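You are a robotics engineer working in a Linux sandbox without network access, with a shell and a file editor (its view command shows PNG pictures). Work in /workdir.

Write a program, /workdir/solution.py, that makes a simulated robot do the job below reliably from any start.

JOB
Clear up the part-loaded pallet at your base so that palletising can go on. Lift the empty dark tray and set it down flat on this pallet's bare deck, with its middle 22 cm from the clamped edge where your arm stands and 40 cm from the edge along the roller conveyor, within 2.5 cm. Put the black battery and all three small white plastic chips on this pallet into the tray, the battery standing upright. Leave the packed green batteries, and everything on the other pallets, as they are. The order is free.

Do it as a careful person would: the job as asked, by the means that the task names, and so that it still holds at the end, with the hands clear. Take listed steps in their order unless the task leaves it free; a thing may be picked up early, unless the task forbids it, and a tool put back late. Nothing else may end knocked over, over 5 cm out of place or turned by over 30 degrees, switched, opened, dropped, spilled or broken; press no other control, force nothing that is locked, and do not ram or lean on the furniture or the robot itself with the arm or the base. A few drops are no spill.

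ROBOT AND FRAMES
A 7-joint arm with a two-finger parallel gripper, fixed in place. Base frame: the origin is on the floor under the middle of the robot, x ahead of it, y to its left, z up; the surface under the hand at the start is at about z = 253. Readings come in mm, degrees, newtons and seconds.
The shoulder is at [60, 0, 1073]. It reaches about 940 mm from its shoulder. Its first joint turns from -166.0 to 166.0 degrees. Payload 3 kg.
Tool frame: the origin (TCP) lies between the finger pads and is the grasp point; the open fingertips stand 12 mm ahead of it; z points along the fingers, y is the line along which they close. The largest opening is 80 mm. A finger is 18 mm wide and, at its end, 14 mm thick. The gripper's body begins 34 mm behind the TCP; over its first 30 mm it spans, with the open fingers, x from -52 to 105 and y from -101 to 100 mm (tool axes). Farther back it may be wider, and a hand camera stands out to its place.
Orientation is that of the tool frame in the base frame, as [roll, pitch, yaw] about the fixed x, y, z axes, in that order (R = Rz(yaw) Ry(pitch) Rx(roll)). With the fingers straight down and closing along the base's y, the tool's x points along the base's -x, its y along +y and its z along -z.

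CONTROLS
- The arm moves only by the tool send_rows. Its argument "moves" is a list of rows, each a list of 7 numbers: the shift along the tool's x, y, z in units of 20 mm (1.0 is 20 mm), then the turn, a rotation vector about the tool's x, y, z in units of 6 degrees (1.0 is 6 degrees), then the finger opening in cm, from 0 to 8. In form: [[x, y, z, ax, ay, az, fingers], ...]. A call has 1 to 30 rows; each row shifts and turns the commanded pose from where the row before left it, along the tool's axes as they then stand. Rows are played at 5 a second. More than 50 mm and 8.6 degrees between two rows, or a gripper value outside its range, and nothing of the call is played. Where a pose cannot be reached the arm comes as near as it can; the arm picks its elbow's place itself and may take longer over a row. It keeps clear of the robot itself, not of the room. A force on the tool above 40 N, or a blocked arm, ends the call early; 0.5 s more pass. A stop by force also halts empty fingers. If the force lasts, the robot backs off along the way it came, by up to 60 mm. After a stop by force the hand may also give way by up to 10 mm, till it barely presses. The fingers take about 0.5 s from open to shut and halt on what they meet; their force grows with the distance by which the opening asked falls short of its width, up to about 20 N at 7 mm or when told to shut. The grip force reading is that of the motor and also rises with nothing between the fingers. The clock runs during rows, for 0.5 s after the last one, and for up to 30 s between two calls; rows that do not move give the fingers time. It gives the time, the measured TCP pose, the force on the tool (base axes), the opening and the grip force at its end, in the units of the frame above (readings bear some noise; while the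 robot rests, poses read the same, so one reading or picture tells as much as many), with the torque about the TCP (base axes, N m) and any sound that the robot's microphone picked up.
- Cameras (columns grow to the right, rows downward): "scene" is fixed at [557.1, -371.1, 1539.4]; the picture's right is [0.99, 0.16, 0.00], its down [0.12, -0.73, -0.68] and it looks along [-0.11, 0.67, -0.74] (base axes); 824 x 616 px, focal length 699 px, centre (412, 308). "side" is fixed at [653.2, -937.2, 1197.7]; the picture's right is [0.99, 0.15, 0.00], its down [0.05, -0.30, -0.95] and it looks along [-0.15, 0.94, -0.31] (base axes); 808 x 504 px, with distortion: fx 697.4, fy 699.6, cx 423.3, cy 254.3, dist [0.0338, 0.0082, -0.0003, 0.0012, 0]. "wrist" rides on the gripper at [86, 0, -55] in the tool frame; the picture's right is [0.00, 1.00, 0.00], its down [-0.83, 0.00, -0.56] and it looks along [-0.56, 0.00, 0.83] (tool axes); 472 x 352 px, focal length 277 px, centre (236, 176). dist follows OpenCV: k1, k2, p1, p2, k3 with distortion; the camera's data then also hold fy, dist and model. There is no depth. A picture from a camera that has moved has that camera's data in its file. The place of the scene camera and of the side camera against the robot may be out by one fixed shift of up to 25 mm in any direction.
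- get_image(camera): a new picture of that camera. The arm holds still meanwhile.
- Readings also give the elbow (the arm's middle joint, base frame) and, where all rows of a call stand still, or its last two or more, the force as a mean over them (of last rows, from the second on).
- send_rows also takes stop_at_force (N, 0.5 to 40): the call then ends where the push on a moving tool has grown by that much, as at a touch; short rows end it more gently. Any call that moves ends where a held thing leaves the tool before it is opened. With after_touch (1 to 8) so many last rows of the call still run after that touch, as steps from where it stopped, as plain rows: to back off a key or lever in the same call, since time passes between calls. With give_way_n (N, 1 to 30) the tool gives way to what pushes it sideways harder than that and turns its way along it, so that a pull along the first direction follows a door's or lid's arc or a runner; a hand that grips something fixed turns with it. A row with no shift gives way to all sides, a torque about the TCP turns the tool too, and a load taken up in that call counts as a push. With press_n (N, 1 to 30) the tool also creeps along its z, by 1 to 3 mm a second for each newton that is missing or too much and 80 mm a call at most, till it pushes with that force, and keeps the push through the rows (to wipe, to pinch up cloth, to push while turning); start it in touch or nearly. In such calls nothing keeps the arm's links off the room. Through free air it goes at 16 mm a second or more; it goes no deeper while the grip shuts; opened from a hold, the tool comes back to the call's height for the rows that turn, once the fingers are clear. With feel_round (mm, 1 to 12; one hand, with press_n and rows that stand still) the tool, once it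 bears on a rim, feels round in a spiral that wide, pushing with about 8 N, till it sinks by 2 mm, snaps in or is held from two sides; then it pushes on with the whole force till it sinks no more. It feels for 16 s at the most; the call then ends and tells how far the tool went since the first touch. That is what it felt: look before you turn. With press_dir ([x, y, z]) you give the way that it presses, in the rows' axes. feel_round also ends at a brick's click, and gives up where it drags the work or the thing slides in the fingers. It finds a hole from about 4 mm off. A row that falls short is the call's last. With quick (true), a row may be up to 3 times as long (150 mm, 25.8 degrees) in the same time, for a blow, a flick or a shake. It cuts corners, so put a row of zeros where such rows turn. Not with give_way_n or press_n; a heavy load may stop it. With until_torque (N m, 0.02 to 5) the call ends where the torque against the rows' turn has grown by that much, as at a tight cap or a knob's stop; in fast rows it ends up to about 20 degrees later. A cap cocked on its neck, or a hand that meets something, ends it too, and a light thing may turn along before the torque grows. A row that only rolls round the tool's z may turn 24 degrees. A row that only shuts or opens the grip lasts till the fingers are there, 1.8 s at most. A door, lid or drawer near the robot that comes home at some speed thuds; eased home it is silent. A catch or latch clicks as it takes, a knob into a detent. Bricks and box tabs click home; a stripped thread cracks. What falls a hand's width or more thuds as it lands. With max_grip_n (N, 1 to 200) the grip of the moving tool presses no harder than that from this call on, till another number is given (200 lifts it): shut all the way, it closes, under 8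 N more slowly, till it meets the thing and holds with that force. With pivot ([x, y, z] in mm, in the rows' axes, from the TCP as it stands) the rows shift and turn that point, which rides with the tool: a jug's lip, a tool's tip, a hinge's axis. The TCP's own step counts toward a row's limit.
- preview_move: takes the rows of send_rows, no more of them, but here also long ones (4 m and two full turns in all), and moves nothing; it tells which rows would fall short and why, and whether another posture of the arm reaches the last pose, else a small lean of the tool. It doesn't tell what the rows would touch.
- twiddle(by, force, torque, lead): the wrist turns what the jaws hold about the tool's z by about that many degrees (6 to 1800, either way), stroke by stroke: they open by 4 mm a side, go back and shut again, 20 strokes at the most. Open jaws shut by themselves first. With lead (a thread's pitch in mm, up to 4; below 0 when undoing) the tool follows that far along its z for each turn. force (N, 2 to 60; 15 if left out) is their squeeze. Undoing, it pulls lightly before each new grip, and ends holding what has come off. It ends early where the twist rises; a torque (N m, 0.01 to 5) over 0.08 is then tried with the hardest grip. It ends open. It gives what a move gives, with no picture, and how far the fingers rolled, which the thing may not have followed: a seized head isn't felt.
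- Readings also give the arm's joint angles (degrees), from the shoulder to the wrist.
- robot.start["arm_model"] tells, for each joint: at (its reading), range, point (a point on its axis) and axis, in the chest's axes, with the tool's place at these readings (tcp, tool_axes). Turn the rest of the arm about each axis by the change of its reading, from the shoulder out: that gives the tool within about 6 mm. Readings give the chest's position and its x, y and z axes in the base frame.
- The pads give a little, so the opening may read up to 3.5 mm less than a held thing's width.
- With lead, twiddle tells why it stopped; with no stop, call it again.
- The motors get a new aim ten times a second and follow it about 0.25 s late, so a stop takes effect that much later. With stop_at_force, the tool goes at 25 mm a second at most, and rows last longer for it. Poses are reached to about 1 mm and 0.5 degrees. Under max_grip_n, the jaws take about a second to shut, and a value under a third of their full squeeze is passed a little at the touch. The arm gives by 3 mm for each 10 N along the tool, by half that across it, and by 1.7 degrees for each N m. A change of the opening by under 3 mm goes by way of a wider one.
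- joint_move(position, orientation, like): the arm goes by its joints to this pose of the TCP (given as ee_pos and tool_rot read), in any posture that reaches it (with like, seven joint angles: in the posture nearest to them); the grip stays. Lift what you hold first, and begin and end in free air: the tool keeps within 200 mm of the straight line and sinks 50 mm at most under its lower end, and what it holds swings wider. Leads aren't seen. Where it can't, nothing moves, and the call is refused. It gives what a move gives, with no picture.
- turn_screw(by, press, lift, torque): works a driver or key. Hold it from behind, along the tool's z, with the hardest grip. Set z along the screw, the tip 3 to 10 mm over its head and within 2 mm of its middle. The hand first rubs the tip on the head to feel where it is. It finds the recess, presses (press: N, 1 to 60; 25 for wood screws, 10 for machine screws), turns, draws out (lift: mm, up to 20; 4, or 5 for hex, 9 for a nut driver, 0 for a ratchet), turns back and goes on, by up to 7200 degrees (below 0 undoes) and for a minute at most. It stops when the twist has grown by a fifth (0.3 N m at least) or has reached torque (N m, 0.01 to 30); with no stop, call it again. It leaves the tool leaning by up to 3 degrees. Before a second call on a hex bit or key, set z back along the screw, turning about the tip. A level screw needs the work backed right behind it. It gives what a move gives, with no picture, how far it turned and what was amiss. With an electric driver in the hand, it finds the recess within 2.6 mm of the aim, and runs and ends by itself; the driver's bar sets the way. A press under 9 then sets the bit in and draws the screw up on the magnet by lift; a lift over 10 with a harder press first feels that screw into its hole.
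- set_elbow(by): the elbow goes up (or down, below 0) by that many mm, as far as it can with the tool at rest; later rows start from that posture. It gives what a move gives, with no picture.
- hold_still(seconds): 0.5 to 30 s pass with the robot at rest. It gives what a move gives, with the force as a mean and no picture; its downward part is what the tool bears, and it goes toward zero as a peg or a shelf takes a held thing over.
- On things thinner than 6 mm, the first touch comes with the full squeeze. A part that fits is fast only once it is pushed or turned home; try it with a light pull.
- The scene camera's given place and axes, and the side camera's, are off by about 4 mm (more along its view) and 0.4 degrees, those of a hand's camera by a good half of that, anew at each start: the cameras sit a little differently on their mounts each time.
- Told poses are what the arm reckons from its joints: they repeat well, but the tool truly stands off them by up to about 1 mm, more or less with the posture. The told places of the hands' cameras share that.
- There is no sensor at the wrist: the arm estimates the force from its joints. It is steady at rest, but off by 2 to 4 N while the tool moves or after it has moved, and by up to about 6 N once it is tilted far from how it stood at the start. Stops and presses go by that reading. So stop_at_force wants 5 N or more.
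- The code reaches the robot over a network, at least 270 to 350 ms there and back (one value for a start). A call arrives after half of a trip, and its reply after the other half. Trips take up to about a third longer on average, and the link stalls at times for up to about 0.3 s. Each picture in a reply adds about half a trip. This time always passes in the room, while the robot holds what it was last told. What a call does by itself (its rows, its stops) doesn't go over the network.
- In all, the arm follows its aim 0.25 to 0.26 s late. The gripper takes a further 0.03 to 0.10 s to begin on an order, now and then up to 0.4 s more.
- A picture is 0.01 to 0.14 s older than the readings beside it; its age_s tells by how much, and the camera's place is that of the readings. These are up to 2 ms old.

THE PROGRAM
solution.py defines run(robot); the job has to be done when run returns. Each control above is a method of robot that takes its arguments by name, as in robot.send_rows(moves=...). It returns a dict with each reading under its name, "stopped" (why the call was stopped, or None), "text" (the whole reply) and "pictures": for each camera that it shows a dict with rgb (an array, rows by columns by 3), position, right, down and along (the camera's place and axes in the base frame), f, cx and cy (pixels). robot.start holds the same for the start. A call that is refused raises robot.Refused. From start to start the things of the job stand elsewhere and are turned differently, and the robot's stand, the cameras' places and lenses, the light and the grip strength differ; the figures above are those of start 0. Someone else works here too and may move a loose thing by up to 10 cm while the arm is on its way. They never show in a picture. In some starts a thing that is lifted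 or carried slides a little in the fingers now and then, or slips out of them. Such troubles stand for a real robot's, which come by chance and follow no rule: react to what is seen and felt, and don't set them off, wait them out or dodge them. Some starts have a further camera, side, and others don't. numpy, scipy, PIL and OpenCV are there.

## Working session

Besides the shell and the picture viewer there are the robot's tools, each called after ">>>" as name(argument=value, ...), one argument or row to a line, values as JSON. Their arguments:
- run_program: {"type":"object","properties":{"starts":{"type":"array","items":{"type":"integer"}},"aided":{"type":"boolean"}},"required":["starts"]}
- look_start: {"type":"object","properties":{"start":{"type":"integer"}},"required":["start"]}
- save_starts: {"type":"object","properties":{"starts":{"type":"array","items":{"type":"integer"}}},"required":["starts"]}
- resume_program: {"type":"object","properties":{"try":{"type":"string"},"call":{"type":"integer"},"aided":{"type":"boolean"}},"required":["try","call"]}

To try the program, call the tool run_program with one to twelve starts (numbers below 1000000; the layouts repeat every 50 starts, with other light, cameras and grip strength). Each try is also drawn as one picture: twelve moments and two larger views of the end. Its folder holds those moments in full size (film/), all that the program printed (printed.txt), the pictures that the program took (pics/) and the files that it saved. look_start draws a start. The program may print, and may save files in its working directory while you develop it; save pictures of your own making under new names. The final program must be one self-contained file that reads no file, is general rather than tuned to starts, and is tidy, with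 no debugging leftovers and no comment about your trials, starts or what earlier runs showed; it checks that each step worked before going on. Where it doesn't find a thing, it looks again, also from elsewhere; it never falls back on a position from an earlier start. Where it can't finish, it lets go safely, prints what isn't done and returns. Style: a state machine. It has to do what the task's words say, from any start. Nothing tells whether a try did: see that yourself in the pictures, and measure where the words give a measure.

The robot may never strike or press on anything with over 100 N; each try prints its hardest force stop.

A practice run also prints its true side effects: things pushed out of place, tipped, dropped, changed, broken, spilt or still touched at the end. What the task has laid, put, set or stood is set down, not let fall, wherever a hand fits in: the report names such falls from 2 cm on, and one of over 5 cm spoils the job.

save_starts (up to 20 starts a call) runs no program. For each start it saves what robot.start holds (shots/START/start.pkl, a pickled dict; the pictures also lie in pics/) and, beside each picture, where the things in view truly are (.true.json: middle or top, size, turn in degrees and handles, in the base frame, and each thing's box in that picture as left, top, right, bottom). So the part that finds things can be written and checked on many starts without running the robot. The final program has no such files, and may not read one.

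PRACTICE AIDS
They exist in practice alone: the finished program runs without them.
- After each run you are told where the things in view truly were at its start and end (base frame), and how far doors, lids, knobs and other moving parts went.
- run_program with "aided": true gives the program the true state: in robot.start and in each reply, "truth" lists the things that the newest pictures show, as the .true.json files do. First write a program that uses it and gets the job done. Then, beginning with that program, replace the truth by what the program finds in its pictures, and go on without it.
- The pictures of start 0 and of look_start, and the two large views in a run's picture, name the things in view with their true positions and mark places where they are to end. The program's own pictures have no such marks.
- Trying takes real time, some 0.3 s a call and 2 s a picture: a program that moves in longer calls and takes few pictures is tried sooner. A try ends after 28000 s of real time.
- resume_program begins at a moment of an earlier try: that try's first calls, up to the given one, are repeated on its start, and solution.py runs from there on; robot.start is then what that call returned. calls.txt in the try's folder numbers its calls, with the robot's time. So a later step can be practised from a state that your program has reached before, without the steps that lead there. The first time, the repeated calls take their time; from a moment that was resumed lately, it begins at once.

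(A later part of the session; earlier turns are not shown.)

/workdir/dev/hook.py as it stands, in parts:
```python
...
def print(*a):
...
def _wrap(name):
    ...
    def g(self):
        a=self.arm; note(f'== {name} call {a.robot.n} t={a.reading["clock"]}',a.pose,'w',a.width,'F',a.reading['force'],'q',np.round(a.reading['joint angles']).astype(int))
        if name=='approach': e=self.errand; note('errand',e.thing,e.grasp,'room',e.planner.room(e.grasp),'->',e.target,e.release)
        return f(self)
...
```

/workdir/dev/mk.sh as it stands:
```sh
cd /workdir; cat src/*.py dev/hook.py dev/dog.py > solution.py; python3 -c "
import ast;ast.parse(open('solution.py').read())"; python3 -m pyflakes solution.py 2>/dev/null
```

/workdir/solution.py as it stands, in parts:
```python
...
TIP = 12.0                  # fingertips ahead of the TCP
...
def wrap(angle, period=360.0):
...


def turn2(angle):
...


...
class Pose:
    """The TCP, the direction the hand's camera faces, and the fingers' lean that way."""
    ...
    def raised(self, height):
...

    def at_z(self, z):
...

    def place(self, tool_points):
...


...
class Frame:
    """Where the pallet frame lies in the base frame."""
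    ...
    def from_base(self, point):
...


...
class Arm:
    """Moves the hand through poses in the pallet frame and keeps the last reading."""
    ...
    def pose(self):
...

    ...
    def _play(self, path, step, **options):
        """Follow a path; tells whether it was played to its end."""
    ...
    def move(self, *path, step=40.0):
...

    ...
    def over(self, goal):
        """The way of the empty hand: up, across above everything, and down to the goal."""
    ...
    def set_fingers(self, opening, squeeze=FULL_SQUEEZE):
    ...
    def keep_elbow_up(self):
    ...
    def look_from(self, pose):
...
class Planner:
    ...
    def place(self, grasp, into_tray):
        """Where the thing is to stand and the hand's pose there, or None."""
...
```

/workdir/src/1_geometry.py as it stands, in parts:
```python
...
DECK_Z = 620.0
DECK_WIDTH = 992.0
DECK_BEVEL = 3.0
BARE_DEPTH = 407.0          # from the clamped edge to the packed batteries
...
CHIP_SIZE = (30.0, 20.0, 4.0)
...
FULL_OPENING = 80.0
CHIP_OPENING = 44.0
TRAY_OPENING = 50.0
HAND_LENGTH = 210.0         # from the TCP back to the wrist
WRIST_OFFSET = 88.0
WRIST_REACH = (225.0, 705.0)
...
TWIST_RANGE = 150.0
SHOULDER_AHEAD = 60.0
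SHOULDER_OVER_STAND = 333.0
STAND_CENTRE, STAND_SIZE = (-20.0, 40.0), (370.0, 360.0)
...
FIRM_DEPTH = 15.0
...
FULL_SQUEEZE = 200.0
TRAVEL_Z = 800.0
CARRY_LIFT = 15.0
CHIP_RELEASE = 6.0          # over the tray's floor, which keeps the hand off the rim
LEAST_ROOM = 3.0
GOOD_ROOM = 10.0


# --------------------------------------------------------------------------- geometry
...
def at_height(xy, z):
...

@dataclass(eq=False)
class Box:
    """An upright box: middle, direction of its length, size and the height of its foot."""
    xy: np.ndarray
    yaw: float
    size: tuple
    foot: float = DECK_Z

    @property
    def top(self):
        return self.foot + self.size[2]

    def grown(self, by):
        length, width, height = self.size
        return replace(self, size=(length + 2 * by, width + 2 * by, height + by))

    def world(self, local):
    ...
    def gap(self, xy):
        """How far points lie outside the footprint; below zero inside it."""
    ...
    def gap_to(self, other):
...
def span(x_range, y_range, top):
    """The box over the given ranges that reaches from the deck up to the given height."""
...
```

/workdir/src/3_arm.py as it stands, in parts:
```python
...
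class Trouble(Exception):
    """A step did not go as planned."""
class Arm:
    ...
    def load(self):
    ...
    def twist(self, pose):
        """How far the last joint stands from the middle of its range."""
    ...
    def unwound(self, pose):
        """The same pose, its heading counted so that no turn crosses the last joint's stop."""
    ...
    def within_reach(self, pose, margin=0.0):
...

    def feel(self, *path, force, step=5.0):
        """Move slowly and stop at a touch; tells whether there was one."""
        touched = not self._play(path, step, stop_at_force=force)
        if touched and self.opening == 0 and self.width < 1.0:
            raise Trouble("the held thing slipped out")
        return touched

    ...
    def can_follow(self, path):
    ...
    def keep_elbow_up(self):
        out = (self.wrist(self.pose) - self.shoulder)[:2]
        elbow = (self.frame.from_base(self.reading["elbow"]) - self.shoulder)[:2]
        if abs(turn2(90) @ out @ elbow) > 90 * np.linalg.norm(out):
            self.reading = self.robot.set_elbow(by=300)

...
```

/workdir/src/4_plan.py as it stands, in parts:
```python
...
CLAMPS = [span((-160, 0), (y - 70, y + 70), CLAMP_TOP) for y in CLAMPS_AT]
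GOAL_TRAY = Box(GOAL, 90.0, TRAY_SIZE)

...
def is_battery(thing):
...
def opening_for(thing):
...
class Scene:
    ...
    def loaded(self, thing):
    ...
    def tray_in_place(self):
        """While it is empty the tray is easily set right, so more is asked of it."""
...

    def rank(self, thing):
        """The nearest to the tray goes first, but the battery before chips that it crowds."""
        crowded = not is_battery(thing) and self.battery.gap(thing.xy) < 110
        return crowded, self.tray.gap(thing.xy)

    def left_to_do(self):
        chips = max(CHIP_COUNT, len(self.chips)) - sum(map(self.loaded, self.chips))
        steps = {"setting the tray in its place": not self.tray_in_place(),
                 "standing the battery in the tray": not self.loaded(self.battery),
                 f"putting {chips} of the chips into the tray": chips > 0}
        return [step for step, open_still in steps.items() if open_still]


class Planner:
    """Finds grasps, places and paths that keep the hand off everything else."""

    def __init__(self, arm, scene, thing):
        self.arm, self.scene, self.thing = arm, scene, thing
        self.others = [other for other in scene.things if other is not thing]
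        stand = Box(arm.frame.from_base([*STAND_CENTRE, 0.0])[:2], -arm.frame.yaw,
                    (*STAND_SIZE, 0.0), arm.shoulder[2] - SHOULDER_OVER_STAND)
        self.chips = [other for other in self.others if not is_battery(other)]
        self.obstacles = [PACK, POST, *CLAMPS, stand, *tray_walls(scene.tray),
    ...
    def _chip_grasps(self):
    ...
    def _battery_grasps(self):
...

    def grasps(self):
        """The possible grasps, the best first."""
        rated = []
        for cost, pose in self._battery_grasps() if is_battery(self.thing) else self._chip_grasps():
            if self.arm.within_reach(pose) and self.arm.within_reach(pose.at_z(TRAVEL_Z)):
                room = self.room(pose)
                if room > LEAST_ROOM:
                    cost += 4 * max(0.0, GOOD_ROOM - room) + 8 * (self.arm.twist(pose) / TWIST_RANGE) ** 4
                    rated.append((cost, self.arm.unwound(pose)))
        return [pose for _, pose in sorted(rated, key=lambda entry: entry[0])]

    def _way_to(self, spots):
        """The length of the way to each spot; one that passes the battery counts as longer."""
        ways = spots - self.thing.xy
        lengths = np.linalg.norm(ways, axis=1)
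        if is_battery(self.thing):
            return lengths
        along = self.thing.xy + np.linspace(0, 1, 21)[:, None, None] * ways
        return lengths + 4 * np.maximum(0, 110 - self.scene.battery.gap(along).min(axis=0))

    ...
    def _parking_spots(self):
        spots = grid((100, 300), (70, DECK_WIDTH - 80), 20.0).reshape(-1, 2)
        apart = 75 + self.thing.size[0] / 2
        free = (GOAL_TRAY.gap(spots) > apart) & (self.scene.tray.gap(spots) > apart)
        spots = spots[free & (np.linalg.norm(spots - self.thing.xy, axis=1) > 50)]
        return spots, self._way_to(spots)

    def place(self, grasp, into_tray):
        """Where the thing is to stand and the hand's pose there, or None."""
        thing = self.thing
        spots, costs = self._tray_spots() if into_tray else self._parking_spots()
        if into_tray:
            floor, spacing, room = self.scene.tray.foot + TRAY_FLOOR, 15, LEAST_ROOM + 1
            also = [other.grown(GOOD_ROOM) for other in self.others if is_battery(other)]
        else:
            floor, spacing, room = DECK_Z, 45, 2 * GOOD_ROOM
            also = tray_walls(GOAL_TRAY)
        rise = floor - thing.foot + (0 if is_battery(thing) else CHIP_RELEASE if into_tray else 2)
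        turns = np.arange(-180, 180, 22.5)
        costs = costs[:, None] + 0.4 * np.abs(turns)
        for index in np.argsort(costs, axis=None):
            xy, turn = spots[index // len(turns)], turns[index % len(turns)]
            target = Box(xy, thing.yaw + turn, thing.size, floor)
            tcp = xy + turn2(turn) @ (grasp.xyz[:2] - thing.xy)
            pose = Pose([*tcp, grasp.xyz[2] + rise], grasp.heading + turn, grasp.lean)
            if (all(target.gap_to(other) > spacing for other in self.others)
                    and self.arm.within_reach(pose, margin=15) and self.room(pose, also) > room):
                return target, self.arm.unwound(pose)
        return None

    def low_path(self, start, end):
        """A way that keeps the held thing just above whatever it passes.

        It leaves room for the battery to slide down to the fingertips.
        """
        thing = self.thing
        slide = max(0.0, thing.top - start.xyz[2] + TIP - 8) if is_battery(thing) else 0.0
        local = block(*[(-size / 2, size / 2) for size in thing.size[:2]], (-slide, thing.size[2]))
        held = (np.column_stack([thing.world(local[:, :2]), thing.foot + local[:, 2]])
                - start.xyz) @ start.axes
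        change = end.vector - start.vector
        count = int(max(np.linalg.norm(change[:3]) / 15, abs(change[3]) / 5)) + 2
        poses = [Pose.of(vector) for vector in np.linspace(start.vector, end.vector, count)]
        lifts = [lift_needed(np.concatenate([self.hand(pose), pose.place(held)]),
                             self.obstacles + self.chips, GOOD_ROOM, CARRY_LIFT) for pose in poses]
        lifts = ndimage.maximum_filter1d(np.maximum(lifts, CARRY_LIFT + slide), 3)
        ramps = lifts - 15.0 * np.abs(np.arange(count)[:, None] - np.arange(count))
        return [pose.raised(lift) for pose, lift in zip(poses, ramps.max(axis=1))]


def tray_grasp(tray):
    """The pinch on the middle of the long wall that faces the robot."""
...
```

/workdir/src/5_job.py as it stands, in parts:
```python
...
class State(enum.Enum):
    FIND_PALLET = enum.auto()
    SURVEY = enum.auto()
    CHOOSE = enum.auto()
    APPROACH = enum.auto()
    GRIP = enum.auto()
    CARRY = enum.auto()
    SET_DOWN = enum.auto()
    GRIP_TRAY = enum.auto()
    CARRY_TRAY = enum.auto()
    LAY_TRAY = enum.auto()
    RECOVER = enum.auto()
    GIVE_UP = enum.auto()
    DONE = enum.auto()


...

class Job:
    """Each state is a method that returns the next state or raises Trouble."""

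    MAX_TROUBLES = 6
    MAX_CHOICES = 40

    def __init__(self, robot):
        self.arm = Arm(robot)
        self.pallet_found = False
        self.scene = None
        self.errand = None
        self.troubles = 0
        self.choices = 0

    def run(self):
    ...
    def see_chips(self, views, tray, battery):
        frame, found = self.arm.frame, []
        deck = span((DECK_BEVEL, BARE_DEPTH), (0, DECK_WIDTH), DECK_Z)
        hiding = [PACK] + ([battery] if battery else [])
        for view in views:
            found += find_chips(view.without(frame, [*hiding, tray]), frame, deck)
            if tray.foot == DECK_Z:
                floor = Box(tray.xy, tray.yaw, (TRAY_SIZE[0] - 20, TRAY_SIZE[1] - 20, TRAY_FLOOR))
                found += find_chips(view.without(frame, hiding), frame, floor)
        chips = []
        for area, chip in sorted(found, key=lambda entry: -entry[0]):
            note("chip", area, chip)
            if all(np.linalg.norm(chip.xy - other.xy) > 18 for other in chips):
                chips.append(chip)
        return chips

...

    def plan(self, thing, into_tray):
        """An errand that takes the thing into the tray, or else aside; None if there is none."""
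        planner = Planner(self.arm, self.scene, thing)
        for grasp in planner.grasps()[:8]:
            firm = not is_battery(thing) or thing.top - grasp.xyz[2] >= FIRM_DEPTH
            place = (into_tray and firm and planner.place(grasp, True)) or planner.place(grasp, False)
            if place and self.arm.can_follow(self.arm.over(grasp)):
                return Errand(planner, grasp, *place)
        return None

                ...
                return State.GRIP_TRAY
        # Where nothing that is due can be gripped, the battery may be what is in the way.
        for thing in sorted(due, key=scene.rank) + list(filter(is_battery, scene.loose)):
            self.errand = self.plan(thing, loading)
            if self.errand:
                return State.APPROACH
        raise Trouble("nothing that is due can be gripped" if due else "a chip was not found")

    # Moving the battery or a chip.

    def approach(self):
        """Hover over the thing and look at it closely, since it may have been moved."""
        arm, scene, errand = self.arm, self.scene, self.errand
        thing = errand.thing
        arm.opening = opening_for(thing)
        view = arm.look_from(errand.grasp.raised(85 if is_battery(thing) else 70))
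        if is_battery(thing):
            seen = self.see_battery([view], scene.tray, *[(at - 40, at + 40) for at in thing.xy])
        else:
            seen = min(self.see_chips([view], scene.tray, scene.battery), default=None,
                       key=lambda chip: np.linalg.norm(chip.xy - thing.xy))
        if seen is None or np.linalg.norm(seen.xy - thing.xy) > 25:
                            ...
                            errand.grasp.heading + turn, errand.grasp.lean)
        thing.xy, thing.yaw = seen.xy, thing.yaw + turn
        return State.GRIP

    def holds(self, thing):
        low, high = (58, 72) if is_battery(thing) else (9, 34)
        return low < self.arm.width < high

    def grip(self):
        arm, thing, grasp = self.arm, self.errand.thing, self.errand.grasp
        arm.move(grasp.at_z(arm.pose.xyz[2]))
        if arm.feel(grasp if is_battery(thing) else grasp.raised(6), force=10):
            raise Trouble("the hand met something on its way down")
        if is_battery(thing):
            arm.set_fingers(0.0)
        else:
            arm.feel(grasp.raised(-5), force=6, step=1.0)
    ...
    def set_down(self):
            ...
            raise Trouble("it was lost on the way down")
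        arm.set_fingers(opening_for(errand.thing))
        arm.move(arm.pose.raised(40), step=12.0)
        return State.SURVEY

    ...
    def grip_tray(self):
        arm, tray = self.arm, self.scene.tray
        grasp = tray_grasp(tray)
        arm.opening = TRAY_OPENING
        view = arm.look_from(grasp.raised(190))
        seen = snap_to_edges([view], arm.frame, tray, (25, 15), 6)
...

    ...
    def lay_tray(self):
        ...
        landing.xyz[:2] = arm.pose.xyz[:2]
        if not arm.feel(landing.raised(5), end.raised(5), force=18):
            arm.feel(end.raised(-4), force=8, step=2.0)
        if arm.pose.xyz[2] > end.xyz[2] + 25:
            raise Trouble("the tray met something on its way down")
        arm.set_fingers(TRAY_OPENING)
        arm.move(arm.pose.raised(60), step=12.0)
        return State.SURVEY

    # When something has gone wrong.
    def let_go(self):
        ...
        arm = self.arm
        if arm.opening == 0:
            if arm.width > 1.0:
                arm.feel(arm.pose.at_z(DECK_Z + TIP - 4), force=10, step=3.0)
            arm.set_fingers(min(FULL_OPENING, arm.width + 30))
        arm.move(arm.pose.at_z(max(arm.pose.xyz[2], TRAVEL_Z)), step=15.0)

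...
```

```bash
cd /workdir && cat runs/016*/log.txt | cut -c1-170
```

```text
0 lean 0 mode 0 off 0 dir 37 len 69 z 0.3 0.2 F 1.8 [1.0, -0.5, -0.8] err [-46.  -38.9] 0 0 stopped in row 4: the force on the tool passed its
1 lean 18 mode 0 off 0 dir -87 len 88 z 0.0 -0.3 F 0.6 [-1.4, -0.1, 2.3] err [-13.9  16.3] 2 0 None
2 lean 28 mode 0 off 0 dir 131 len 80 z -0.1 -0.3 F 1.2 [4.3, -2.7, 4.0] err [ 1.5 -9.5] -2 0 None
3 lean -30 mode 0 off 0 dir -75 len 94 z -0.1 -0.5 F 3.8 [-0.5, -1.2, 4.7] err [-7.1  8.3] -1 0 None
4 lean -37 mode 0 off 0 dir 102 len 67 z 0.0 -0.2 F 1.6 [1.1, -1.9, 6.6] err [-2.4 -8.6] 4 0 None
5 lean -44 mode 0 off 0 dir -101 len 75 z -0.2 -0.2 F 1.1 [1.1, 1.9, 10.5] err [-1.9  6.5] 1 0 None
6 lean 0 mode 1 off 0 dir 51 len 92 z 0.1 0.1 F 1.4 [1.8, -1.9, -0.2] err [ 14.8 -50.8] -3 0 stopped in row 8: the force on the tool passed its
7 lean 18 mode 1 off 0 dir 159 len 67 z 0.2 -0.6 F 1.1 [3.6, 0.0, 2.3] err [11.  -3.3] -5 0 None
8 lean 28 mode 1 off 0 dir -78 len 87 z 0.3 -0.0 F 1.2 [-4.2, -2.6, 8.1] err [-12.9   5.2] 6 0 None
9 lean -30 mode 1 off 0 dir 132 len 88 z -0.2 -0.2 F 1.8 [5.4, -2.1, 7.5] err [ 5.4 -4.2] 0 0 None
10 lean -37 mode 1 off 0 dir 27 len 92 z -0.1 -4.1 F 1.9 [0.5, -1.3, 0.1] err [-36.6 -15.9] 0 0 None
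11 lean -44 mode 1 off 0 dir -67 len 68 z -0.1 -0.3 F 3.3 [-0.2, 1.3, 7.7] err [-3.5  9.9] 2 0 None
12 lean 0 mode 0 off 6 dir 97 len 87 z 0.0 -0.1 F 0.2 [4.1, -0.6, 5.8] err [ 15.7 -18.4] 2 0 None
13 lean 18 mode 0 off 6 dir -133 len 62 z 0.5 -1.2 F 1.0 [0.0, -1.5, 0.1] err [12.1 56.2] 0 0 None
14 lean 28 mode 0 off 6 dir -124 len 72 z 0.3 -1.2 F 0.5 [-2.2, -0.3, 0.2] err [-5.2 21.9] -7 0 None
15 lean -30 mode 0 off 6 dir 69 len 73 z 0.1 -1.7 F 2.1 [1.5, -2.3, -2.5] err [ -9.6 -16.4] 3 0 None
16 lean -37 mode 0 off 6 dir -134 len 88 z 0.1 -0.9 F 2.9 [0.9, 0.1, 1.7] err [31.2 21.9] -1 0 None
17 lean -44 mode 0 off 6 dir -25 len 65 z -0.1 -0.3 F 1.7 [4.1, -3.5, 9.1] err [-5.9 -2.4] -3 0 None
18 lean 0 mode 1 off 6 dir -135 len 84 z 0.1 -2.1 F 0.4 [1.0, -0.4, -1.4] err [27.4 18.7] -3 0 None
19 lean 18 mode 1 off 6 dir 105 len 71 z 0.5 0.0 F 0.6 [3.2, -1.2, 2.9] err [ 5.6 -7.5] -3 0 None
20 lean 28 mode 1 off 6 dir -90 len 87 z 0.2 0.1 F -0.4 [-3.3, -0.5, 6.0] err [-7.1  5.2] 2 0 None
21 lean -30 mode 1 off 6 dir 79 len 86 z 0.0 -0.4 F 0.2 [7.5, -2.1, 6.9] err [ 9.2 -4.7] 3 0 None
22 lean -37 mode 1 off 6 dir -8 len 91 z -0.2 -4.1 F 2.1 [2.2, -2.1, 3.9] err [-83.2 -20.5] 0 0 None
23 lean -44 mode 1 off 6 dir -94 len 80 z -0.3 -0.7 F 2.1 [2.1, -2.2, 7.4] err [-7.6  5.7] -2 0 None
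0 lean 0 mode 0 off 0 dir 164 len 95 z -3.3 -3.7 F 5.6 [1.9, 0.4, 2.4] err [ 17.6 101.3] -2 0 stopped in row 5: the force on the tool passed its
1 lean 18 mode 0 off 0 dir -64 len 149 z 0.3 -1.6 F 1.8 [-0.6, -0.1, 0.7] err [-9.2 16.4] 13 90 None
   the arm fell short of its aim
3 lean -30 mode 0 off 0 dir 180 len 91 z 11.9 9.8 F 3.4 [0.5, 1.6, -1.7] err [75.9 52.1] 3 90 None
4 lean -37 mode 0 off 0 dir 127 len 97 z 0.0 -2.2 F 2.3 [1.9, 0.8, 0.1] err [75.2 16.3] -2 0 None
5 lean -44 mode 0 off 0 dir 175 len 68 z 0.3 0.0 F 1.2 [2.3, 1.0, 5.9] err [2.4 1.5] 1 0 None
6 lean 0 mode 1 off 0 dir -17 len 73 z 0.3 0.1 F 1.9 [0.8, 0.6, 1.6] err [-56.8 -25.5] -1 0 stopped in row 3: the force on the tool passed its
7 lean 18 mode 1 off 0 dir -19 len 64 z 0.3 0.3 F 3.0 [-1.0, 0.5, 2.4] err [-48.9 -20.6] 0 0 stopped in row 4: the force on the tool passed its
8 lean 28 mode 1 off 0 dir -84 len 84 z 0.1 -1.9 F 3.6 [-0.5, 0.2, 1.9] err [-23.   15.9] 35 0 None
9 lean -30 mode 1 off 0 dir 141 len 76 z 0.2 0.0 F 2.4 [1.6, -1.6, 4.0] err [ 1.4 -4.7] 3 0 None
10 lean -37 mode 1 off 0 dir -84 len 96 z 0.2 -0.1 F 0.9 [-0.4, 1.4, 6.6] err [0.4 8. ] 2 0 None
11 lean -44 mode 1 off 0 dir 118 len 81 z -0.2 0.0 F 2.0 [2.6, -2.8, 4.2] err [ 1.3 -4.3] 0 0 None
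12 lean 0 mode 0 off 6 dir -68 len 101 z 0.3 -1.2 F 1.7 [-1.0, -0.1, -0.2] err [-32.3  33.7] -1 0 None
```

```bash
cd /workdir && ls runs | tail -4 && python3 - <<'E'
import pickle,numpy as np
s=pickle.load(open('shots/4/start.pkl','rb'))
rng=np.random.default_rng(int(abs(s['ee_pos'][0])))
T=lambda a:np.array([[np.cos(np.radians(a)),-np.sin(np.radians(a))],[np.sin(np.radians(a)),np.cos(np.radians(a))]])
import re
home=np.array([190,400.]); rows={int(l.split()[0]):l for l in open('runs/016_start4/log.txt') if l[0].isdigit()}
at=None
for k in range(13):
    h=rng.uniform(-30,60); goal=home+T(rng.uniform(0,360))@[50,0]; n=0
    while at is not None and np.linalg.norm(goal-at)<60 and n<999: goal=home+T(rng.uniform(0,360))@[55,0]; n+=1
    if k in rows:
        e=np.array([float(x) for x in re.search(r'err \[(.*?)\]',rows[k])[1].split()])
        print(k,'len',None if at is None else round(np.linalg.norm(goal-at)),'logged',re.search(r'len (\d+)',rows[k])[1],end=' | '); at=goal+e
print('\nchip from home after step 12:',np.linalg.norm(at-home))
E
cat > dev/dog.py <<'E'


import threading as _th, os as _os, time as _tm
def _dog():
    _tm.sleep(1500); _os._exit(3)
_th.Thread(target=_dog,daemon=True).start()
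E
sed -i 's#cat src/\*.py dev/hook.py#cat src/*.py dev/hook.py dev/dog.py#' dev/mk.sh; cat dev/mk.sh; pgrep -af solution | head
```

```text
015_start36
015_start37
016_start2
016_start4
0 len None logged 95 | 1 len 149 logged 149 | 3 len 91 logged 91 | 4 len 97 logged 97 | 5 len 68 logged 68 | 6 len 72 logged 73 | 7 len 64 logged 64 | 8 len 84 logged 84 | 9 len 76 logged 76 | 10 len 96 logged 96 | 11 len 81 logged 81 | 12 len 101 logged 101 | 
chip from home after step 12: 4.436387447768516
cd /workdir; cat src/*.py dev/hook.py dev/dog.py > solution.py; python3 -c "
import ast;ast.parse(open('solution.py').read())"; python3 -m pyflakes solution.py 2>/dev/null
```

```bash
cd /workdir && cat > dev/x5.py <<'E'
def note(*a): pass
_log=open('log.txt','w')
def L(*a): _log.write(' '.join(str(x) for x in a)+'\n'); _log.flush()
def run(robot):
    arm=Arm(robot); p=[t for t in robot.start['truth'] if t['name']=='near left pallet'][0]
    yaw=p['yaw']+90; arm.frame=f=Frame(np.array(p['top'][:2])-turn2(yaw)@[190,496],yaw)
    rng=np.random.default_rng(int(abs(robot.start['ee_pos'][0])))
    def chip(near,pic=False):
        r=robot.get_image(camera='wrist') if pic else arm.reading
        c=[(f.from_base(t['centre']),t['yaw']-yaw,t['tilt']) for t in r.get('truth',[]) if t['name']=='plastic chip']
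        return min(c,key=lambda q:np.linalg.norm(q[0][:2]-near[:2])) if c else None
    arm.look_from(Pose([170,520,1060],0,-24)); home=np.array([190,400.]); at=chip(home,True)[0]
    arm.set_fingers(0.8*10)
    for k in range(24):
        if k==0: arm.move(*arm.over(Pose([at[0],at[1],700],0)))
        else: arm.move(arm.pose.at_z(690))
        c=chip(at,k==0)
        if c is None or c[0][2]<615 or np.linalg.norm(c[0][:2]-home)>190: L('lost',c); break
        at=c[0]
        way=np.degrees(np.arctan2(*(home-at[:2])[::-1]))+rng.uniform(-20,20)
        way=wrap(way-30)+30
        if -60<way<120: h=way; lean=(-37,-25,-12,0)[k%4]
        else: h=wrap(way+180-30)+30; lean=(26,18,10,0)[k%4]
        b=(20,20,7)[(k//4)%3]
        d=turn2(way)[:,0]; goal=at[:2]+80*d
        g=Pose(np.zeros(3),h,lean); tips=g.place(np.array([[x,0.,TIP] for x in (-9,9)])); low=tips[np.argmax(tips[:,:2]@d)]
        g.xyz=np.array([*(at[:2]-b*d-low[:2]),620-low[2]])
        try:
            arm.move(g.raised(60)); arm.keep_elbow_up(); arm.move(g.raised(20)); arm.move(g.raised(9),step=8)
            t=not arm._play([g.raised(-5)],1.0,stop_at_force=6); z0=arm.pose.xyz[2]-g.xyz[2]
            s=arm.pose.raised(0.8 if z0<2.2 else -1.5); e=Pose(s.xyz+[*(80+b-10)*d,0],s.heading,s.lean)
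            ok=arm._play([s,e],8.0)
            F1=arm.reading['force']; z1=arm.pose.xyz[2]-g.xyz[2]; st=arm.reading['stopped']
            arm.move(arm.pose.raised(20),step=6)
        except Trouble as e_: L('  ',e_); continue
        c3=chip(goal)
        L(k,'lean',lean,'b',b,'skew',round(wrap(c[1]-way,180)),'z',round(z0,1),round(z1,1),'F',F1[2],'err',((c3[0][:2]-goal)@turn2(way)).round(),'skew',round(wrap(c3[1]-way,180)),c3[2],str(st)[:50])
        at=c3[0]
E
cat src/[1-4]*.py dev/x5.py dev/dog.py > solution.py
```

```text
(no output)
```

>>> run_program(
  starts=[2,4],
  aided=true,
)

```text
start 2: the program ran to its end; ended at 359 s after 179 calls; force stops 1, the hardest at 40 N; side effects: none; picture: runs/017_start2/film.png
truly, at the start (base frame, mm): dark tray middle [714.0, 573.0, 730.0], turned -45.0 degrees; near left pallet top [477.0, 287.0, 620.0], turned -45.0 degrees; plastic chip middle [372.0, 372.0, 622.0], turned -94.0 degrees; plastic chip middle [501.0, 190.0, 622.0], turned 161.0 degrees; plastic chip middle [178.0, 574.0, 622.0], turned -33.0 degrees; battery middle [109.0, 518.0, 667.0], turned 171.0 degrees
truly, at the end (base frame, mm): dark tray middle [714.0, 573.0, 730.0], turned -45.0 degrees; near left pallet top [477.0, 287.0, 620.0], turned -45.0 degrees; plastic chip middle [372.0, 372.0, 622.0], turned -94.0 degrees; plastic chip middle [511.0, 198.0, 622.0], turned -136.0 degrees; plastic chip middle [178.0, 574.0, 622.0], turned -33.0 degrees; battery middle [109.0, 518.0, 667.0], turned 171.0 degrees; pallet clamp middle [535.0, -73.0, 581.0], slid to -0.2 (shut 0.0, open 45.0); light green battery middle [682.0, 439.0, 662.0], turned -45.0 degrees; light green battery middle [763.0, 358.0,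 662.0], turned -45.0 degrees; light green battery middle [601.0, 519.0, 662.0], turned -45.0 degrees; light green battery middle [844.0, 277.0, 662.0], turned -45.0 degrees; light green battery middle [814.0, 407.0, 662.0], turned -45.0 degrees; pallet middle [696.0, 507.0, 550.0], turned -45.0 degrees; light green battery middle [895.0, 326.0, 662.0], turned -45.0 degrees; light green battery middle [520.0, 600.0, 662.0], turned -45.0 degrees; light green battery middle [925.0, 196.0, 662.0], turned -45.0 degrees
truly, parts that move: pallet clamp slides from 0 (shut) to 45 (open) mm: -0.2 at the start, -0.2 to -0.2 on the way, -0.2 at the end

start 4: the program ran to its end; ended at 366 s after 182 calls; force stops 2, the hardest at 40 N; side effects: none; picture: runs/017_start4/film.png
truly, at the start (base frame, mm): dark tray middle [750.0, 467.0, 730.0], turned -45.0 degrees; near left pallet top [512.0, 181.0, 620.0], turned -45.0 degrees; plastic chip middle [495.0, 255.0, 622.0], turned 105.0 degrees; plastic chip middle [554.0, 186.0, 622.0], turned 45.0 degrees; plastic chip middle [276.0, 530.0, 622.0], turned 126.0 degrees; battery middle [203.0, 452.0, 667.0], turned -159.0 degrees; light green battery middle [637.0, 413.0, 662.0], turned -45.0 degrees; light green battery middle [556.0, 494.0, 662.0], turned -45.0 degrees
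truly, at the end (base frame, mm): dark tray middle [750.0, 467.0, 730.0], turned -45.0 degrees; near left pallet top [512.0, 181.0, 620.0], turned -45.0 degrees; plastic chip middle [495.0, 255.0, 622.0], turned 105.0 degrees; plastic chip middle [610.0, 76.0, 622.0], turned -155.0 degrees; plastic chip middle [276.0, 530.0, 622.0], turned 126.0 degrees; battery middle [203.0, 452.0, 667.0], turned -159.0 degrees; light green battery middle [799.0, 251.0, 662.0], turned -45.0 degrees; light green battery middle [718.0, 332.0, 662.0], turned -45.0 degrees; pallet clamp middle [571.0, -179.0, 581.0], slid to -0.2 (shut 0.0, open 45.0); light green battery middle [880.0, 170.0, 662.0], turned -45.0 degrees; light green battery middle [637.0, 413.0, 662.0], turned -45.0 degrees; light green battery middle [850.0, 301.0, 662.0], turned -45.0 degrees; pallet middle [731.0, 400.0, 550.0], turned -45.0 degrees; light green battery middle [931.0, 219.0, 662.0], turned -45.0 degrees; light green battery middle [961.0, 89.0, 662.0], turned -45.0 degrees; light green battery middle [899.0, 352.0, 662.0], turned -45.0 degrees
truly, parts that move: pallet clamp slides from 0 (shut) to 45 (open) mm: -0.2 at the start, -0.2 to -0.2 on the way, -0.2 at the end
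```

```bash
cd /workdir && cat runs/017*/log.txt | cut -c1-150
```

```text
0 lean -37 b 20 skew -47 z 0.1 1.4 F 1.3 err [2. 0.] skew -56 0 None
1 lean 18 b 20 skew -51 z 0.1 0.7 F -1.4 err [ 1. -2.] skew -48 0 None
2 lean -12 b 20 skew -38 z 0.2 0.6 F 2.1 err [ 3. -2.] skew -74 0 None
3 lean 0 b 20 skew -68 z 0.3 1.4 F -0.5 err [-2. -2.] skew -82 0 None
4 lean -37 b 20 skew 80 z 0.3 1.1 F -1.0 err [ 1. -3.] skew 77 0 None
5 lean 18 b 20 skew 85 z 0.3 0.9 F -2.0 err [0. 3.] skew -81 0 None
6 lean -12 b 20 skew -61 z 0.5 1.4 F -0.6 err [-2. -3.] skew -79 0 None
7 lean 0 b 20 skew -65 z 0.5 1.7 F -0.3 err [-3. -3.] skew -82 0 None
8 lean 26 b 7 skew -76 z 4.4 4.2 F 3.7 err [-4. -0.] skew -77 0 None
9 lean 18 b 7 skew -87 z 0.2 1.0 F -0.2 err [-2. -0.] skew -82 0 None
10 lean 10 b 7 skew -76 z 4.1 3.0 F 0.7 err [-27.   2.] skew -77 0 None
11 lean 0 b 7 skew -30 z 4.1 4.2 F 6.2 err [-8.  0.] skew -30 0 None
12 lean 26 b 20 skew -16 z 0.5 1.3 F 0.7 err [ 3. -3.] skew -17 0 None
13 lean -25 b 20 skew 28 z 0.1 0.3 F 0.8 err [2. 1.] skew 35 0 None
14 lean 10 b 20 skew 27 z 0.2 1.4 F -0.3 err [0. 3.] skew 62 0 None
15 lean 0 b 20 skew 22 z 0.3 1.5 F 0.4 err [-1.  4.] skew 47 0 None
16 lean 26 b 20 skew 41 z 1.3 1.4 F 0.3 err [3. 1.] skew 58 0 None
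17 lean -25 b 20 skew 65 z 0.0 0.7 F -0.4 err [-1.  2.] skew 77 0 None
18 lean 10 b 20 skew 54 z 0.3 0.9 F -1.2 err [-0.  4.] skew 78 0 None
19 lean 0 b 20 skew 54 z 0.5 1.1 F -1.1 err [-3.  4.] skew 77 0 None
20 lean -37 b 7 skew 52 z 4.2 3.7 F 8.5 err [-10.  -1.] skew 50 0 None
21 lean 18 b 7 skew 36 z 4.0 3.9 F 4.5 err [-12.  -3.] skew 36 0 None
22 lean -12 b 7 skew 39 z 4.3 3.9 F 4.5 err [-14.  -0.] skew 43 0 None
23 lean 0 b 7 skew 26 z 4.2 4.0 F 5.2 err [-5. -2.] skew 22 0 None
0 lean 26 b 20 skew -80 z 0.5 0.9 F 1.4 err [ 0. -2.] skew 83 0 None
1 lean 18 b 20 skew 12 z 0.3 1.1 F 1.4 err [2. 2.] skew 22 0 None
2 lean -12 b 20 skew 25 z 0.4 1.3 F 0.4 err [-0.  4.] skew 45 0 None
3 lean 0 b 20 skew 29 z 0.4 1.4 F 0.4 err [-2.  3.] skew 68 0 None
4 lean -37 b 20 skew 75 z 0.6 0.1 F -0.5 err [ 1. -3.] skew 77 0 None
5 lean -25 b 20 skew -60 z 0.3 2.1 F 0.1 err [-1. -3.] skew -81 0 None
6 lean 10 b 20 skew -86 z 0.4 1.5 F -0.5 err [-3. -0.] skew -81 0 None
7 lean 0 b 20 skew 69 z 0.3 0.8 F 0.5 err [-2.  4.] skew 82 0 None
8 lean -37 b 7 skew 56 z 4.3 4.0 F 6.7 err [-8.  1.] skew 58 0 None
9 lean 18 b 7 skew 17 z 4.2 4.1 F 4.4 err [-9.  1.] skew 17 0 None
10 lean -12 b 7 skew -5 z 4.3 4.1 F 4.8 err [-7. -0.] skew -7 0 None
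11 lean 0 b 7 skew -51 z 4.3 4.3 F 2.0 err [-48.   4.] skew -48 0 stopped in row 8: the force on the tool passed its
12 lean 26 b 20 skew 50 z 0.4 1.9 F 2.2 err [-0.  1.] skew 60 0 None
13 lean -25 b 20 skew 61 z 0.2 2.0 F 0.1 err [-1.  3.] skew 78 0 None
14 lean 10 b 20 skew 78 z 0.4 0.8 F 0.3 err [-2.  4.] skew -82 0 None
15 lean 0 b 20 skew 83 z 0.6 0.6 F -0.8 err [-2.  1.] skew -85 0 None
16 lean 26 b 20 skew 67 z 0.4 1.8 F 0.7 err [-2.  5.] skew 87 0 None
17 lean -25 b 20 skew 75 z 0.2 1.3 F -1.5 err [-1.  1.] skew 77 0 None
18 lean 10 b 20 skew 61 z 0.4 0.7 F 0.7 err [-2.  4.] skew 83 0 None
19 lean 0 b 20 skew 72 z 0.3 1.1 F 0.5 err [-1.  1.] skew 76 0 None
20 lean -37 b 7 skew 34 z 4.3 3.9 F 6.5 err [-11.   2.] skew 37 0 None
21 lean 18 b 7 skew 40 z 4.2 4.1 F 7.1 err [-11.  -1.] skew 36 0 None
22 lean 10 b 7 skew 41 z 4.4 4.3 F 1.2 err [-76.   1.] skew 40 0 stopped in row 4: the force on the tool passed its
23 lean 0 b 7 skew 71 z 4.4 4.4 F 8.0 err [-4.  0.] skew 72 0 None
```

```bash
cd /workdir && python3 - <<'E'
import sys; sys.path.insert(0,'dev'); from ed import *
sub(G,'TRAY_OPENING = 50.0\n','TRAY_OPENING = 50.0\nRAKE_OPENING = 8.0\n')
sub(G,'SHOULDER_AHEAD = 60.0\n','UPRIGHT_POSTURE = (20.0, 0.0, 100.0, 0.0, 85.0, -25.0)   # joints two to seven\nSHOULDER_AHEAD = 60.0\n')
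sub(G,'''TRAVEL_Z = 800.0
CARRY_LIFT = 15.0
''','''SURE_PINCH = 10.0           # the most risk at which a chip is pinched without raking it clear
RAKE_STROKE = 95.0
TRAVEL_Z = 800.0
FREE_Z = 1000.0             # above this the arm may change its posture
CARRY_LIFT = 12.0
''')
sub(G,'GOOD_ROOM = 10.0\n','GOOD_ROOM = 10.0\nOPEN_ROOM = 115.0           # round a chip, for the hand to stand over it in any heading\n')
sub(A,'''        if abs(turn2(90) @ out @ elbow) > 90 * np.linalg.norm(out):
''','''        x, y, z = self.reading["ee_pos"]
        if z > FREE_Z and abs(self.reading["joint angles"][2]) > 50:
            bearing = float(np.degrees(np.arctan2(y, x - SHOULDER_AHEAD)))
            self.reading = self.robot.joint_move(position=[x, y, z],
                                                 orientation=list(self.reading["tool_rot"]),
                                                 like=[bearing, *UPRIGHT_POSTURE])
        elif abs(turn2(90) @ out @ elbow) > 90 * np.linalg.norm(out):
''')
sub(A,'''    def feel(self, *path, force, step=5.0):''','''    def brush(self, *path):
        """Move in light touch with the deck; it does no harm if the move ends early."""
        self._play(path, 8.0)

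    def feel(self, *path, force, step=5.0):''')
sub(P,'GOAL_TRAY = ','BARE_DECK = span((DECK_BEVEL, BARE_DEPTH), (0, DECK_WIDTH), DECK_Z)\nGOAL_TRAY = ')
sub(J,'''        deck = span((DECK_BEVEL, BARE_DEPTH), (0, DECK_WIDTH), DECK_Z)
''','')
sub(J,'[*hiding, tray]), frame, deck)','[*hiding, tray]), frame, BARE_DECK)')
cut(P,'    def rank(self','    def left_to_do','''    def crowded(self, thing):
        """Whether the battery, still on the deck, leaves the hand little room at this chip."""
        return (not is_battery(thing) and not self.loaded(self.battery)
                and self.battery.gap(thing.xy) < OPEN_ROOM)

''')
sub(P,'''class Planner:
''','''@dataclass
class Errand:
    """One thing's move: the hand's pose where it takes the thing and where it leaves it."""
    planner: "Planner"
    grasp: Pose
    release: Pose
    target: Box
    raking: bool = False

    @property
    def thing(self):
        return self.planner.thing


class Planner:
''')
cut(P,'    def grasps(self):','    def _way_to','''    def grasps(self):
        """The possible grasps, each with its risk, the best first."""
        arm, rated = self.arm, []
        for risk, pose in self._battery_grasps() if is_battery(self.thing) else self._chip_grasps():
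            if arm.within_reach(pose) and arm.within_reach(pose.at_z(TRAVEL_Z)):
                room = self.room(pose)
                if room > LEAST_ROOM:
                    cost = (risk + 4 * max(0.0, GOOD_ROOM - room)
                            + 8 * (arm.twist(pose) / TWIST_RANGE) ** 4)
                    rated.append((cost, risk, arm.unwound(pose)))
        return [entry[1:] for entry in sorted(rated, key=lambda entry: entry[0])]

''')
sub(P,'''        return spots, self._way_to(spots)
''','''        nearest = np.min([other.gap(spots) for other in self.others] + [spots[:, 0] + 200], axis=0)
        crowding = np.maximum(0, OPEN_ROOM + 60 - nearest) if is_battery(self.thing) else 0.0
        return spots, self._way_to(spots) + 3 * crowding
''')
sub(P,'''        nearest = np.min([other.gap(spots) for other in self.others] + [spots[:, 0] + 200], axis=0)
        crowding = np.maximum(0, OPEN_ROOM + 60 - nearest) if is_battery(self.thing) else 0.0
        return spots, self._way_to(spots) + 3 * crowding
''','''        costs = self._way_to(spots)
        for chip in self.chips if is_battery(self.thing) else []:
            costs += 3 * np.maximum(0, OPEN_ROOM + 50 - chip.gap(spots))
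        return spots, costs
''')
sub(P,'''        """Where the thing is to stand and the hand's pose there, or None."""''','''        """The errand that takes the thing from this grasp to a free place, or None."""''')
sub(P,'''                return target, self.arm.unwound(pose)
        return None
''','''                return Errand(self, grasp, self.arm.unwound(pose), target)
        return None

    def _carries(self, grasps, into_tray):
        """A battery that is gripped by its very top only is just moved to where there is room."""
        thing = self.thing
        for grasp in grasps[:6]:
            firm = not is_battery(thing) or thing.top - grasp.xyz[2] >= FIRM_DEPTH
            errand = (into_tray and firm and self.place(grasp, True)) or self.place(grasp, False)
            if errand:
                yield errand

    def _openness(self, xy):
        """How free a chip would lie there; OPEN_ROOM is as free as need be."""
        if not self.arm.within_reach(Pose([*xy, DECK_Z + TIP], 90.0), margin=15):
            return 0.0
        return min(OPEN_ROOM, *(box.gap(xy) for box in self.obstacles), -2 * BARE_DECK.gap(xy),
                   *(2 * chip.gap(xy) for chip in self.chips))

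    def _rakes(self):
        """Strokes that push the chip into the open, by fingertips set down behind it.

        Where there is no room behind it they are set on its far side, and drag it.
        """
        arm, chip, rated = self.arm, self.thing, []
        for way in range(0, 360, 10):
            ahead = turn2(way)[:, 0]
            target = replace(chip, xy=chip.xy + (RAKE_STROKE - 10) * ahead)
            gain = self._openness(target.xy) - self._openness(chip.xy)
            stances = ([(way, lean) for lean in (0, -12, -25, -37)]
                       + [(way + 180, lean) for lean in (0, 10, 18, 26)])
            for (heading, lean), behind in itertools.product(stances, (20, 14, 7, 0)):
                pose = Pose(np.zeros(3), heading, lean)
                edge = max(pose.place(np.array([[-9, 0, TIP], [9, 0, TIP]])),
                           key=lambda point: point[:2] @ ahead)
                landing = chip.xy - behind * ahead
                pose.xyz = at_height(landing, DECK_Z) - edge
                if gain > 10 and BARE_DECK.gap(landing) < -3:
                    rated.append((0.3 * abs(lean) - 2 * behind - gain, pose, ahead, target))
        for _, pose, ahead, target in sorted(rated, key=lambda entry: entry[0]):
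            stroke = [Pose(pose.xyz + [*(length * ahead), 0.0], pose.heading, pose.lean)
                      for length in np.linspace(0, RAKE_STROKE, 5)]
            if all(arm.within_reach(step) and self.room(step) > LEAST_ROOM + 2 for step in stroke):
                yield Errand(self, stroke[0], stroke[-1], target, raking=True)

    def errands(self, into_tray):
        """Ways to take the thing into the tray, or else aside; the best first."""
        grasps = self.grasps()
        if not is_battery(self.thing) and not self.scene.loaded(self.thing):
            yield from self._carries([pose for risk, pose in grasps if risk <= SURE_PINCH], into_tray)
            yield from itertools.islice(self._rakes(), 6)
        yield from self._carries([pose for _, pose in grasps], into_tray)
''')
sub(P,'''        return [pose.raised(lift) for pose, lift in zip(poses, ramps.max(axis=1))]
''','''        path = [pose.raised(lift) for pose, lift in zip(poses, ramps.max(axis=1))]
        return [*path, end.raised(CARRY_LIFT + slide)]
''')
cut(J,'@dataclass\nclass Errand','class Job:','')
sub(J,'    GRIP = enum.auto()\n','    RAKE = enum.auto()\n    GRIP = enum.auto()\n')
sub(J,'''        self.errand = None
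        self.troubles''','''        self.errand = None
        self.tray_laid = False
        self.set_down_at = []
        self.troubles''')
cut(J,'    def plan(self','    # Moving the battery','''    def plan(self, things, into_tray):
        """The first errand for one of the things that the arm can reach, or None."""
        for thing in things:
            for errand in Planner(self.arm, self.scene, thing).errands(into_tray):
                if self.arm.can_follow(self.arm.over(errand.grasp)):
                    return errand
        return None

    def fell_in(self, thing):
        """Whether it lies in the tray without the hand having set it down there."""
        return self.scene.loaded(thing) and all(np.linalg.norm(thing.xy - xy) > 30
                                                for xy in self.set_down_at)

    def choose(self):
        scene = self.scene
        self.choices += 1
        if self.choices > self.MAX_CHOICES:
            return State.GIVE_UP
        loading = self.tray_laid and scene.tray_in_place()
        if loading:
            due = [*filter(self.fell_in, scene.things), *scene.loose]
        else:
            due = [thing for thing in scene.things if thing.gap_to(GOAL_TRAY) < 40]
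        due.sort(key=lambda thing: (scene.crowded(thing), scene.tray.gap(thing.xy)))
        in_the_way = [scene.battery] if any(map(scene.crowded, due)) else []
        self.errand = self.plan(due + in_the_way, loading)
        if self.errand:
            return State.APPROACH
        if not loading and all(thing.gap_to(GOAL_TRAY) > 5 for thing in due):
            return State.GRIP_TRAY
        if scene.left_to_do():
            raise Trouble("what is due cannot be gripped" if due else "a chip was not found")
        print("The tray is in its place and holds the battery and all the chips.")
        return State.DONE

''')
sub(J,'''        thing.xy, thing.yaw = seen.xy, thing.yaw + turn
        return State.GRIP
''','''        thing.xy, thing.yaw = seen.xy, thing.yaw + turn
        return State.RAKE if errand.raking else State.GRIP

    def rake(self):
        arm, start, end = self.arm, self.errand.grasp, self.errand.release
        arm.opening = RAKE_OPENING
        arm.move(start.at_z(arm.pose.xyz[2]))
        if arm.feel(start.raised(10), force=10) or not arm.feel(start.raised(-4), force=6, step=1.0):
            raise Trouble("the fingertips did not come down on the deck")
        on_chip = arm.pose.xyz[2] > start.xyz[2] + CHIP_SIZE[2] / 2
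        height = arm.pose.xyz[2] + (-1.5 if on_chip else 0.8)
        arm.brush(start.at_z(height), end.at_z(height))
        arm.move(arm.pose.raised(40), step=12.0)
        return State.SURVEY
''')
sub(J,'''        arm.set_fingers(opening_for(errand.thing))
''','''        arm.set_fingers(opening_for(errand.thing))
        self.set_down_at.append(errand.target.xy)
''')
sub(J,'''        arm.set_fingers(TRAY_OPENING)
        arm.move(arm.pose.raised(60), step=12.0)
''','''        arm.set_fingers(TRAY_OPENING)
        self.tray_laid = True
        arm.move(arm.pose.raised(60), step=12.0)
''')
sub(J,'''        arm, tray = self.arm, self.scene.tray
        start = tray_grasp(tray)
''','''        arm, tray = self.arm, self.scene.tray
        self.tray_laid, self.set_down_at = False, []
        start = tray_grasp(tray)
''')
cut(J,'        if arm.opening == 0:\n            if arm.width','        arm.move(arm.pose.at_z(max','''        if arm.opening == 0 and arm.width > 1.0:
            arm.feel(arm.pose.at_z(DECK_Z + TIP - 4), force=10, step=3.0)
            arm.set_fingers(min(FULL_OPENING, arm.width + 30))
''')
sub(J,'''        if not arm.feel(landing.raised(5), end.raised(5), force=18):
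            arm.feel(end.raised(-4), force=8, step=2.0)
''','''        if not arm.feel(landing.raised(5), end.raised(5), force=18):
            arm.feel(end.raised(-4), force=8, step=2.0)
        if arm.width < 1.0:
            raise Trouble("the tray was lost on the way down")
''')
s=open('dev/hook.py').read()
s=s.replace("note('errand',e.thing,","note('errand','RAKE' if e.raking else '',e.thing,")
open('dev/hook.py','w').write(s)
E
sed -i 's/        note("  ring".*/ /' src/2_vision.py; sed -i '/^ $/d' src/2_vision.py; sh dev/mk.sh; cat dev/t7.py
```

```text
import sys,time,pickle,glob; sys.path.insert(0,'/workdir/dev')
exec(''.join(open(f).read() for f in sorted(glob.glob('/workdir/src/*.py'))))
from truth import things
from base import Pal
def note(*a): pass
class R: 
    class Refused(Exception): pass
    def preview_move(s,moves): return {}
for s in range(38):
    ths=things(s); Pl=Pal(ths); r=R(); r.start=pickle.load(open(f'/workdir/shots/{s}/start.pkl','rb')); j=Job(r); f=j.arm.frame=Frame(Pl.o[:2],Pl.yaw)
    B=lambda n,size,foot=620.:[Box(f.from_base(t['centre'])[:2],t['yaw']-f.yaw,size,foot) for t in ths if t['name']==n]
    sc=j.scene=Scene(B('dark tray',TRAY_SIZE,705.)[0],B('battery',BATTERY_SIZE)[0],B('plastic chip',CHIP_SIZE)); out=f'{s:2d} '; t0=time.time()
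    def do(th,load):
        global out
        e=j.plan(th,load); n='B' if is_battery(th) else 'c'
        if e is None: out+=f'{n}{th.xy.round()}NONE! '; return False
        skew=abs(wrap(e.grasp.heading-th.yaw,180)); room=e.planner.room(e.grasp); path=e.planner.low_path(e.grasp,e.release); top=max(p.xyz[2] for p in path)-e.grasp.xyz[2]
        odd=e.grasp.lean or skew>25 or room<10 or (n=='B' and e.grasp.xyz[2]>689) or (n=='c' and top>70)
        out+=n+('>' if sc.loaded(e.target) else 'p')+(f'({th.xy[0]:.0f},{th.xy[1]:.0f} l{e.grasp.lean} s{skew:.0f} r{room:.0f} z{e.grasp.xyz[2]:.0f} up{top:.0f}) ' if odd else ' ')
        th.xy,th.yaw,th.foot=e.target.xy,e.target.yaw,e.target.foot; return True
    for th in sc.things:
        if th.gap_to(GOAL_TRAY)<40: do(th,False)
    sc.tray=Box(GOAL,90.,TRAY_SIZE)
    for th in sorted(sc.things,key=lambda t:sc.tray.gap(t.xy)):
        for k in range(3):
            if not sc.loaded(th) and not do(th,True): break
    print(out,f'{time.time()-t0:.0f}s')
```

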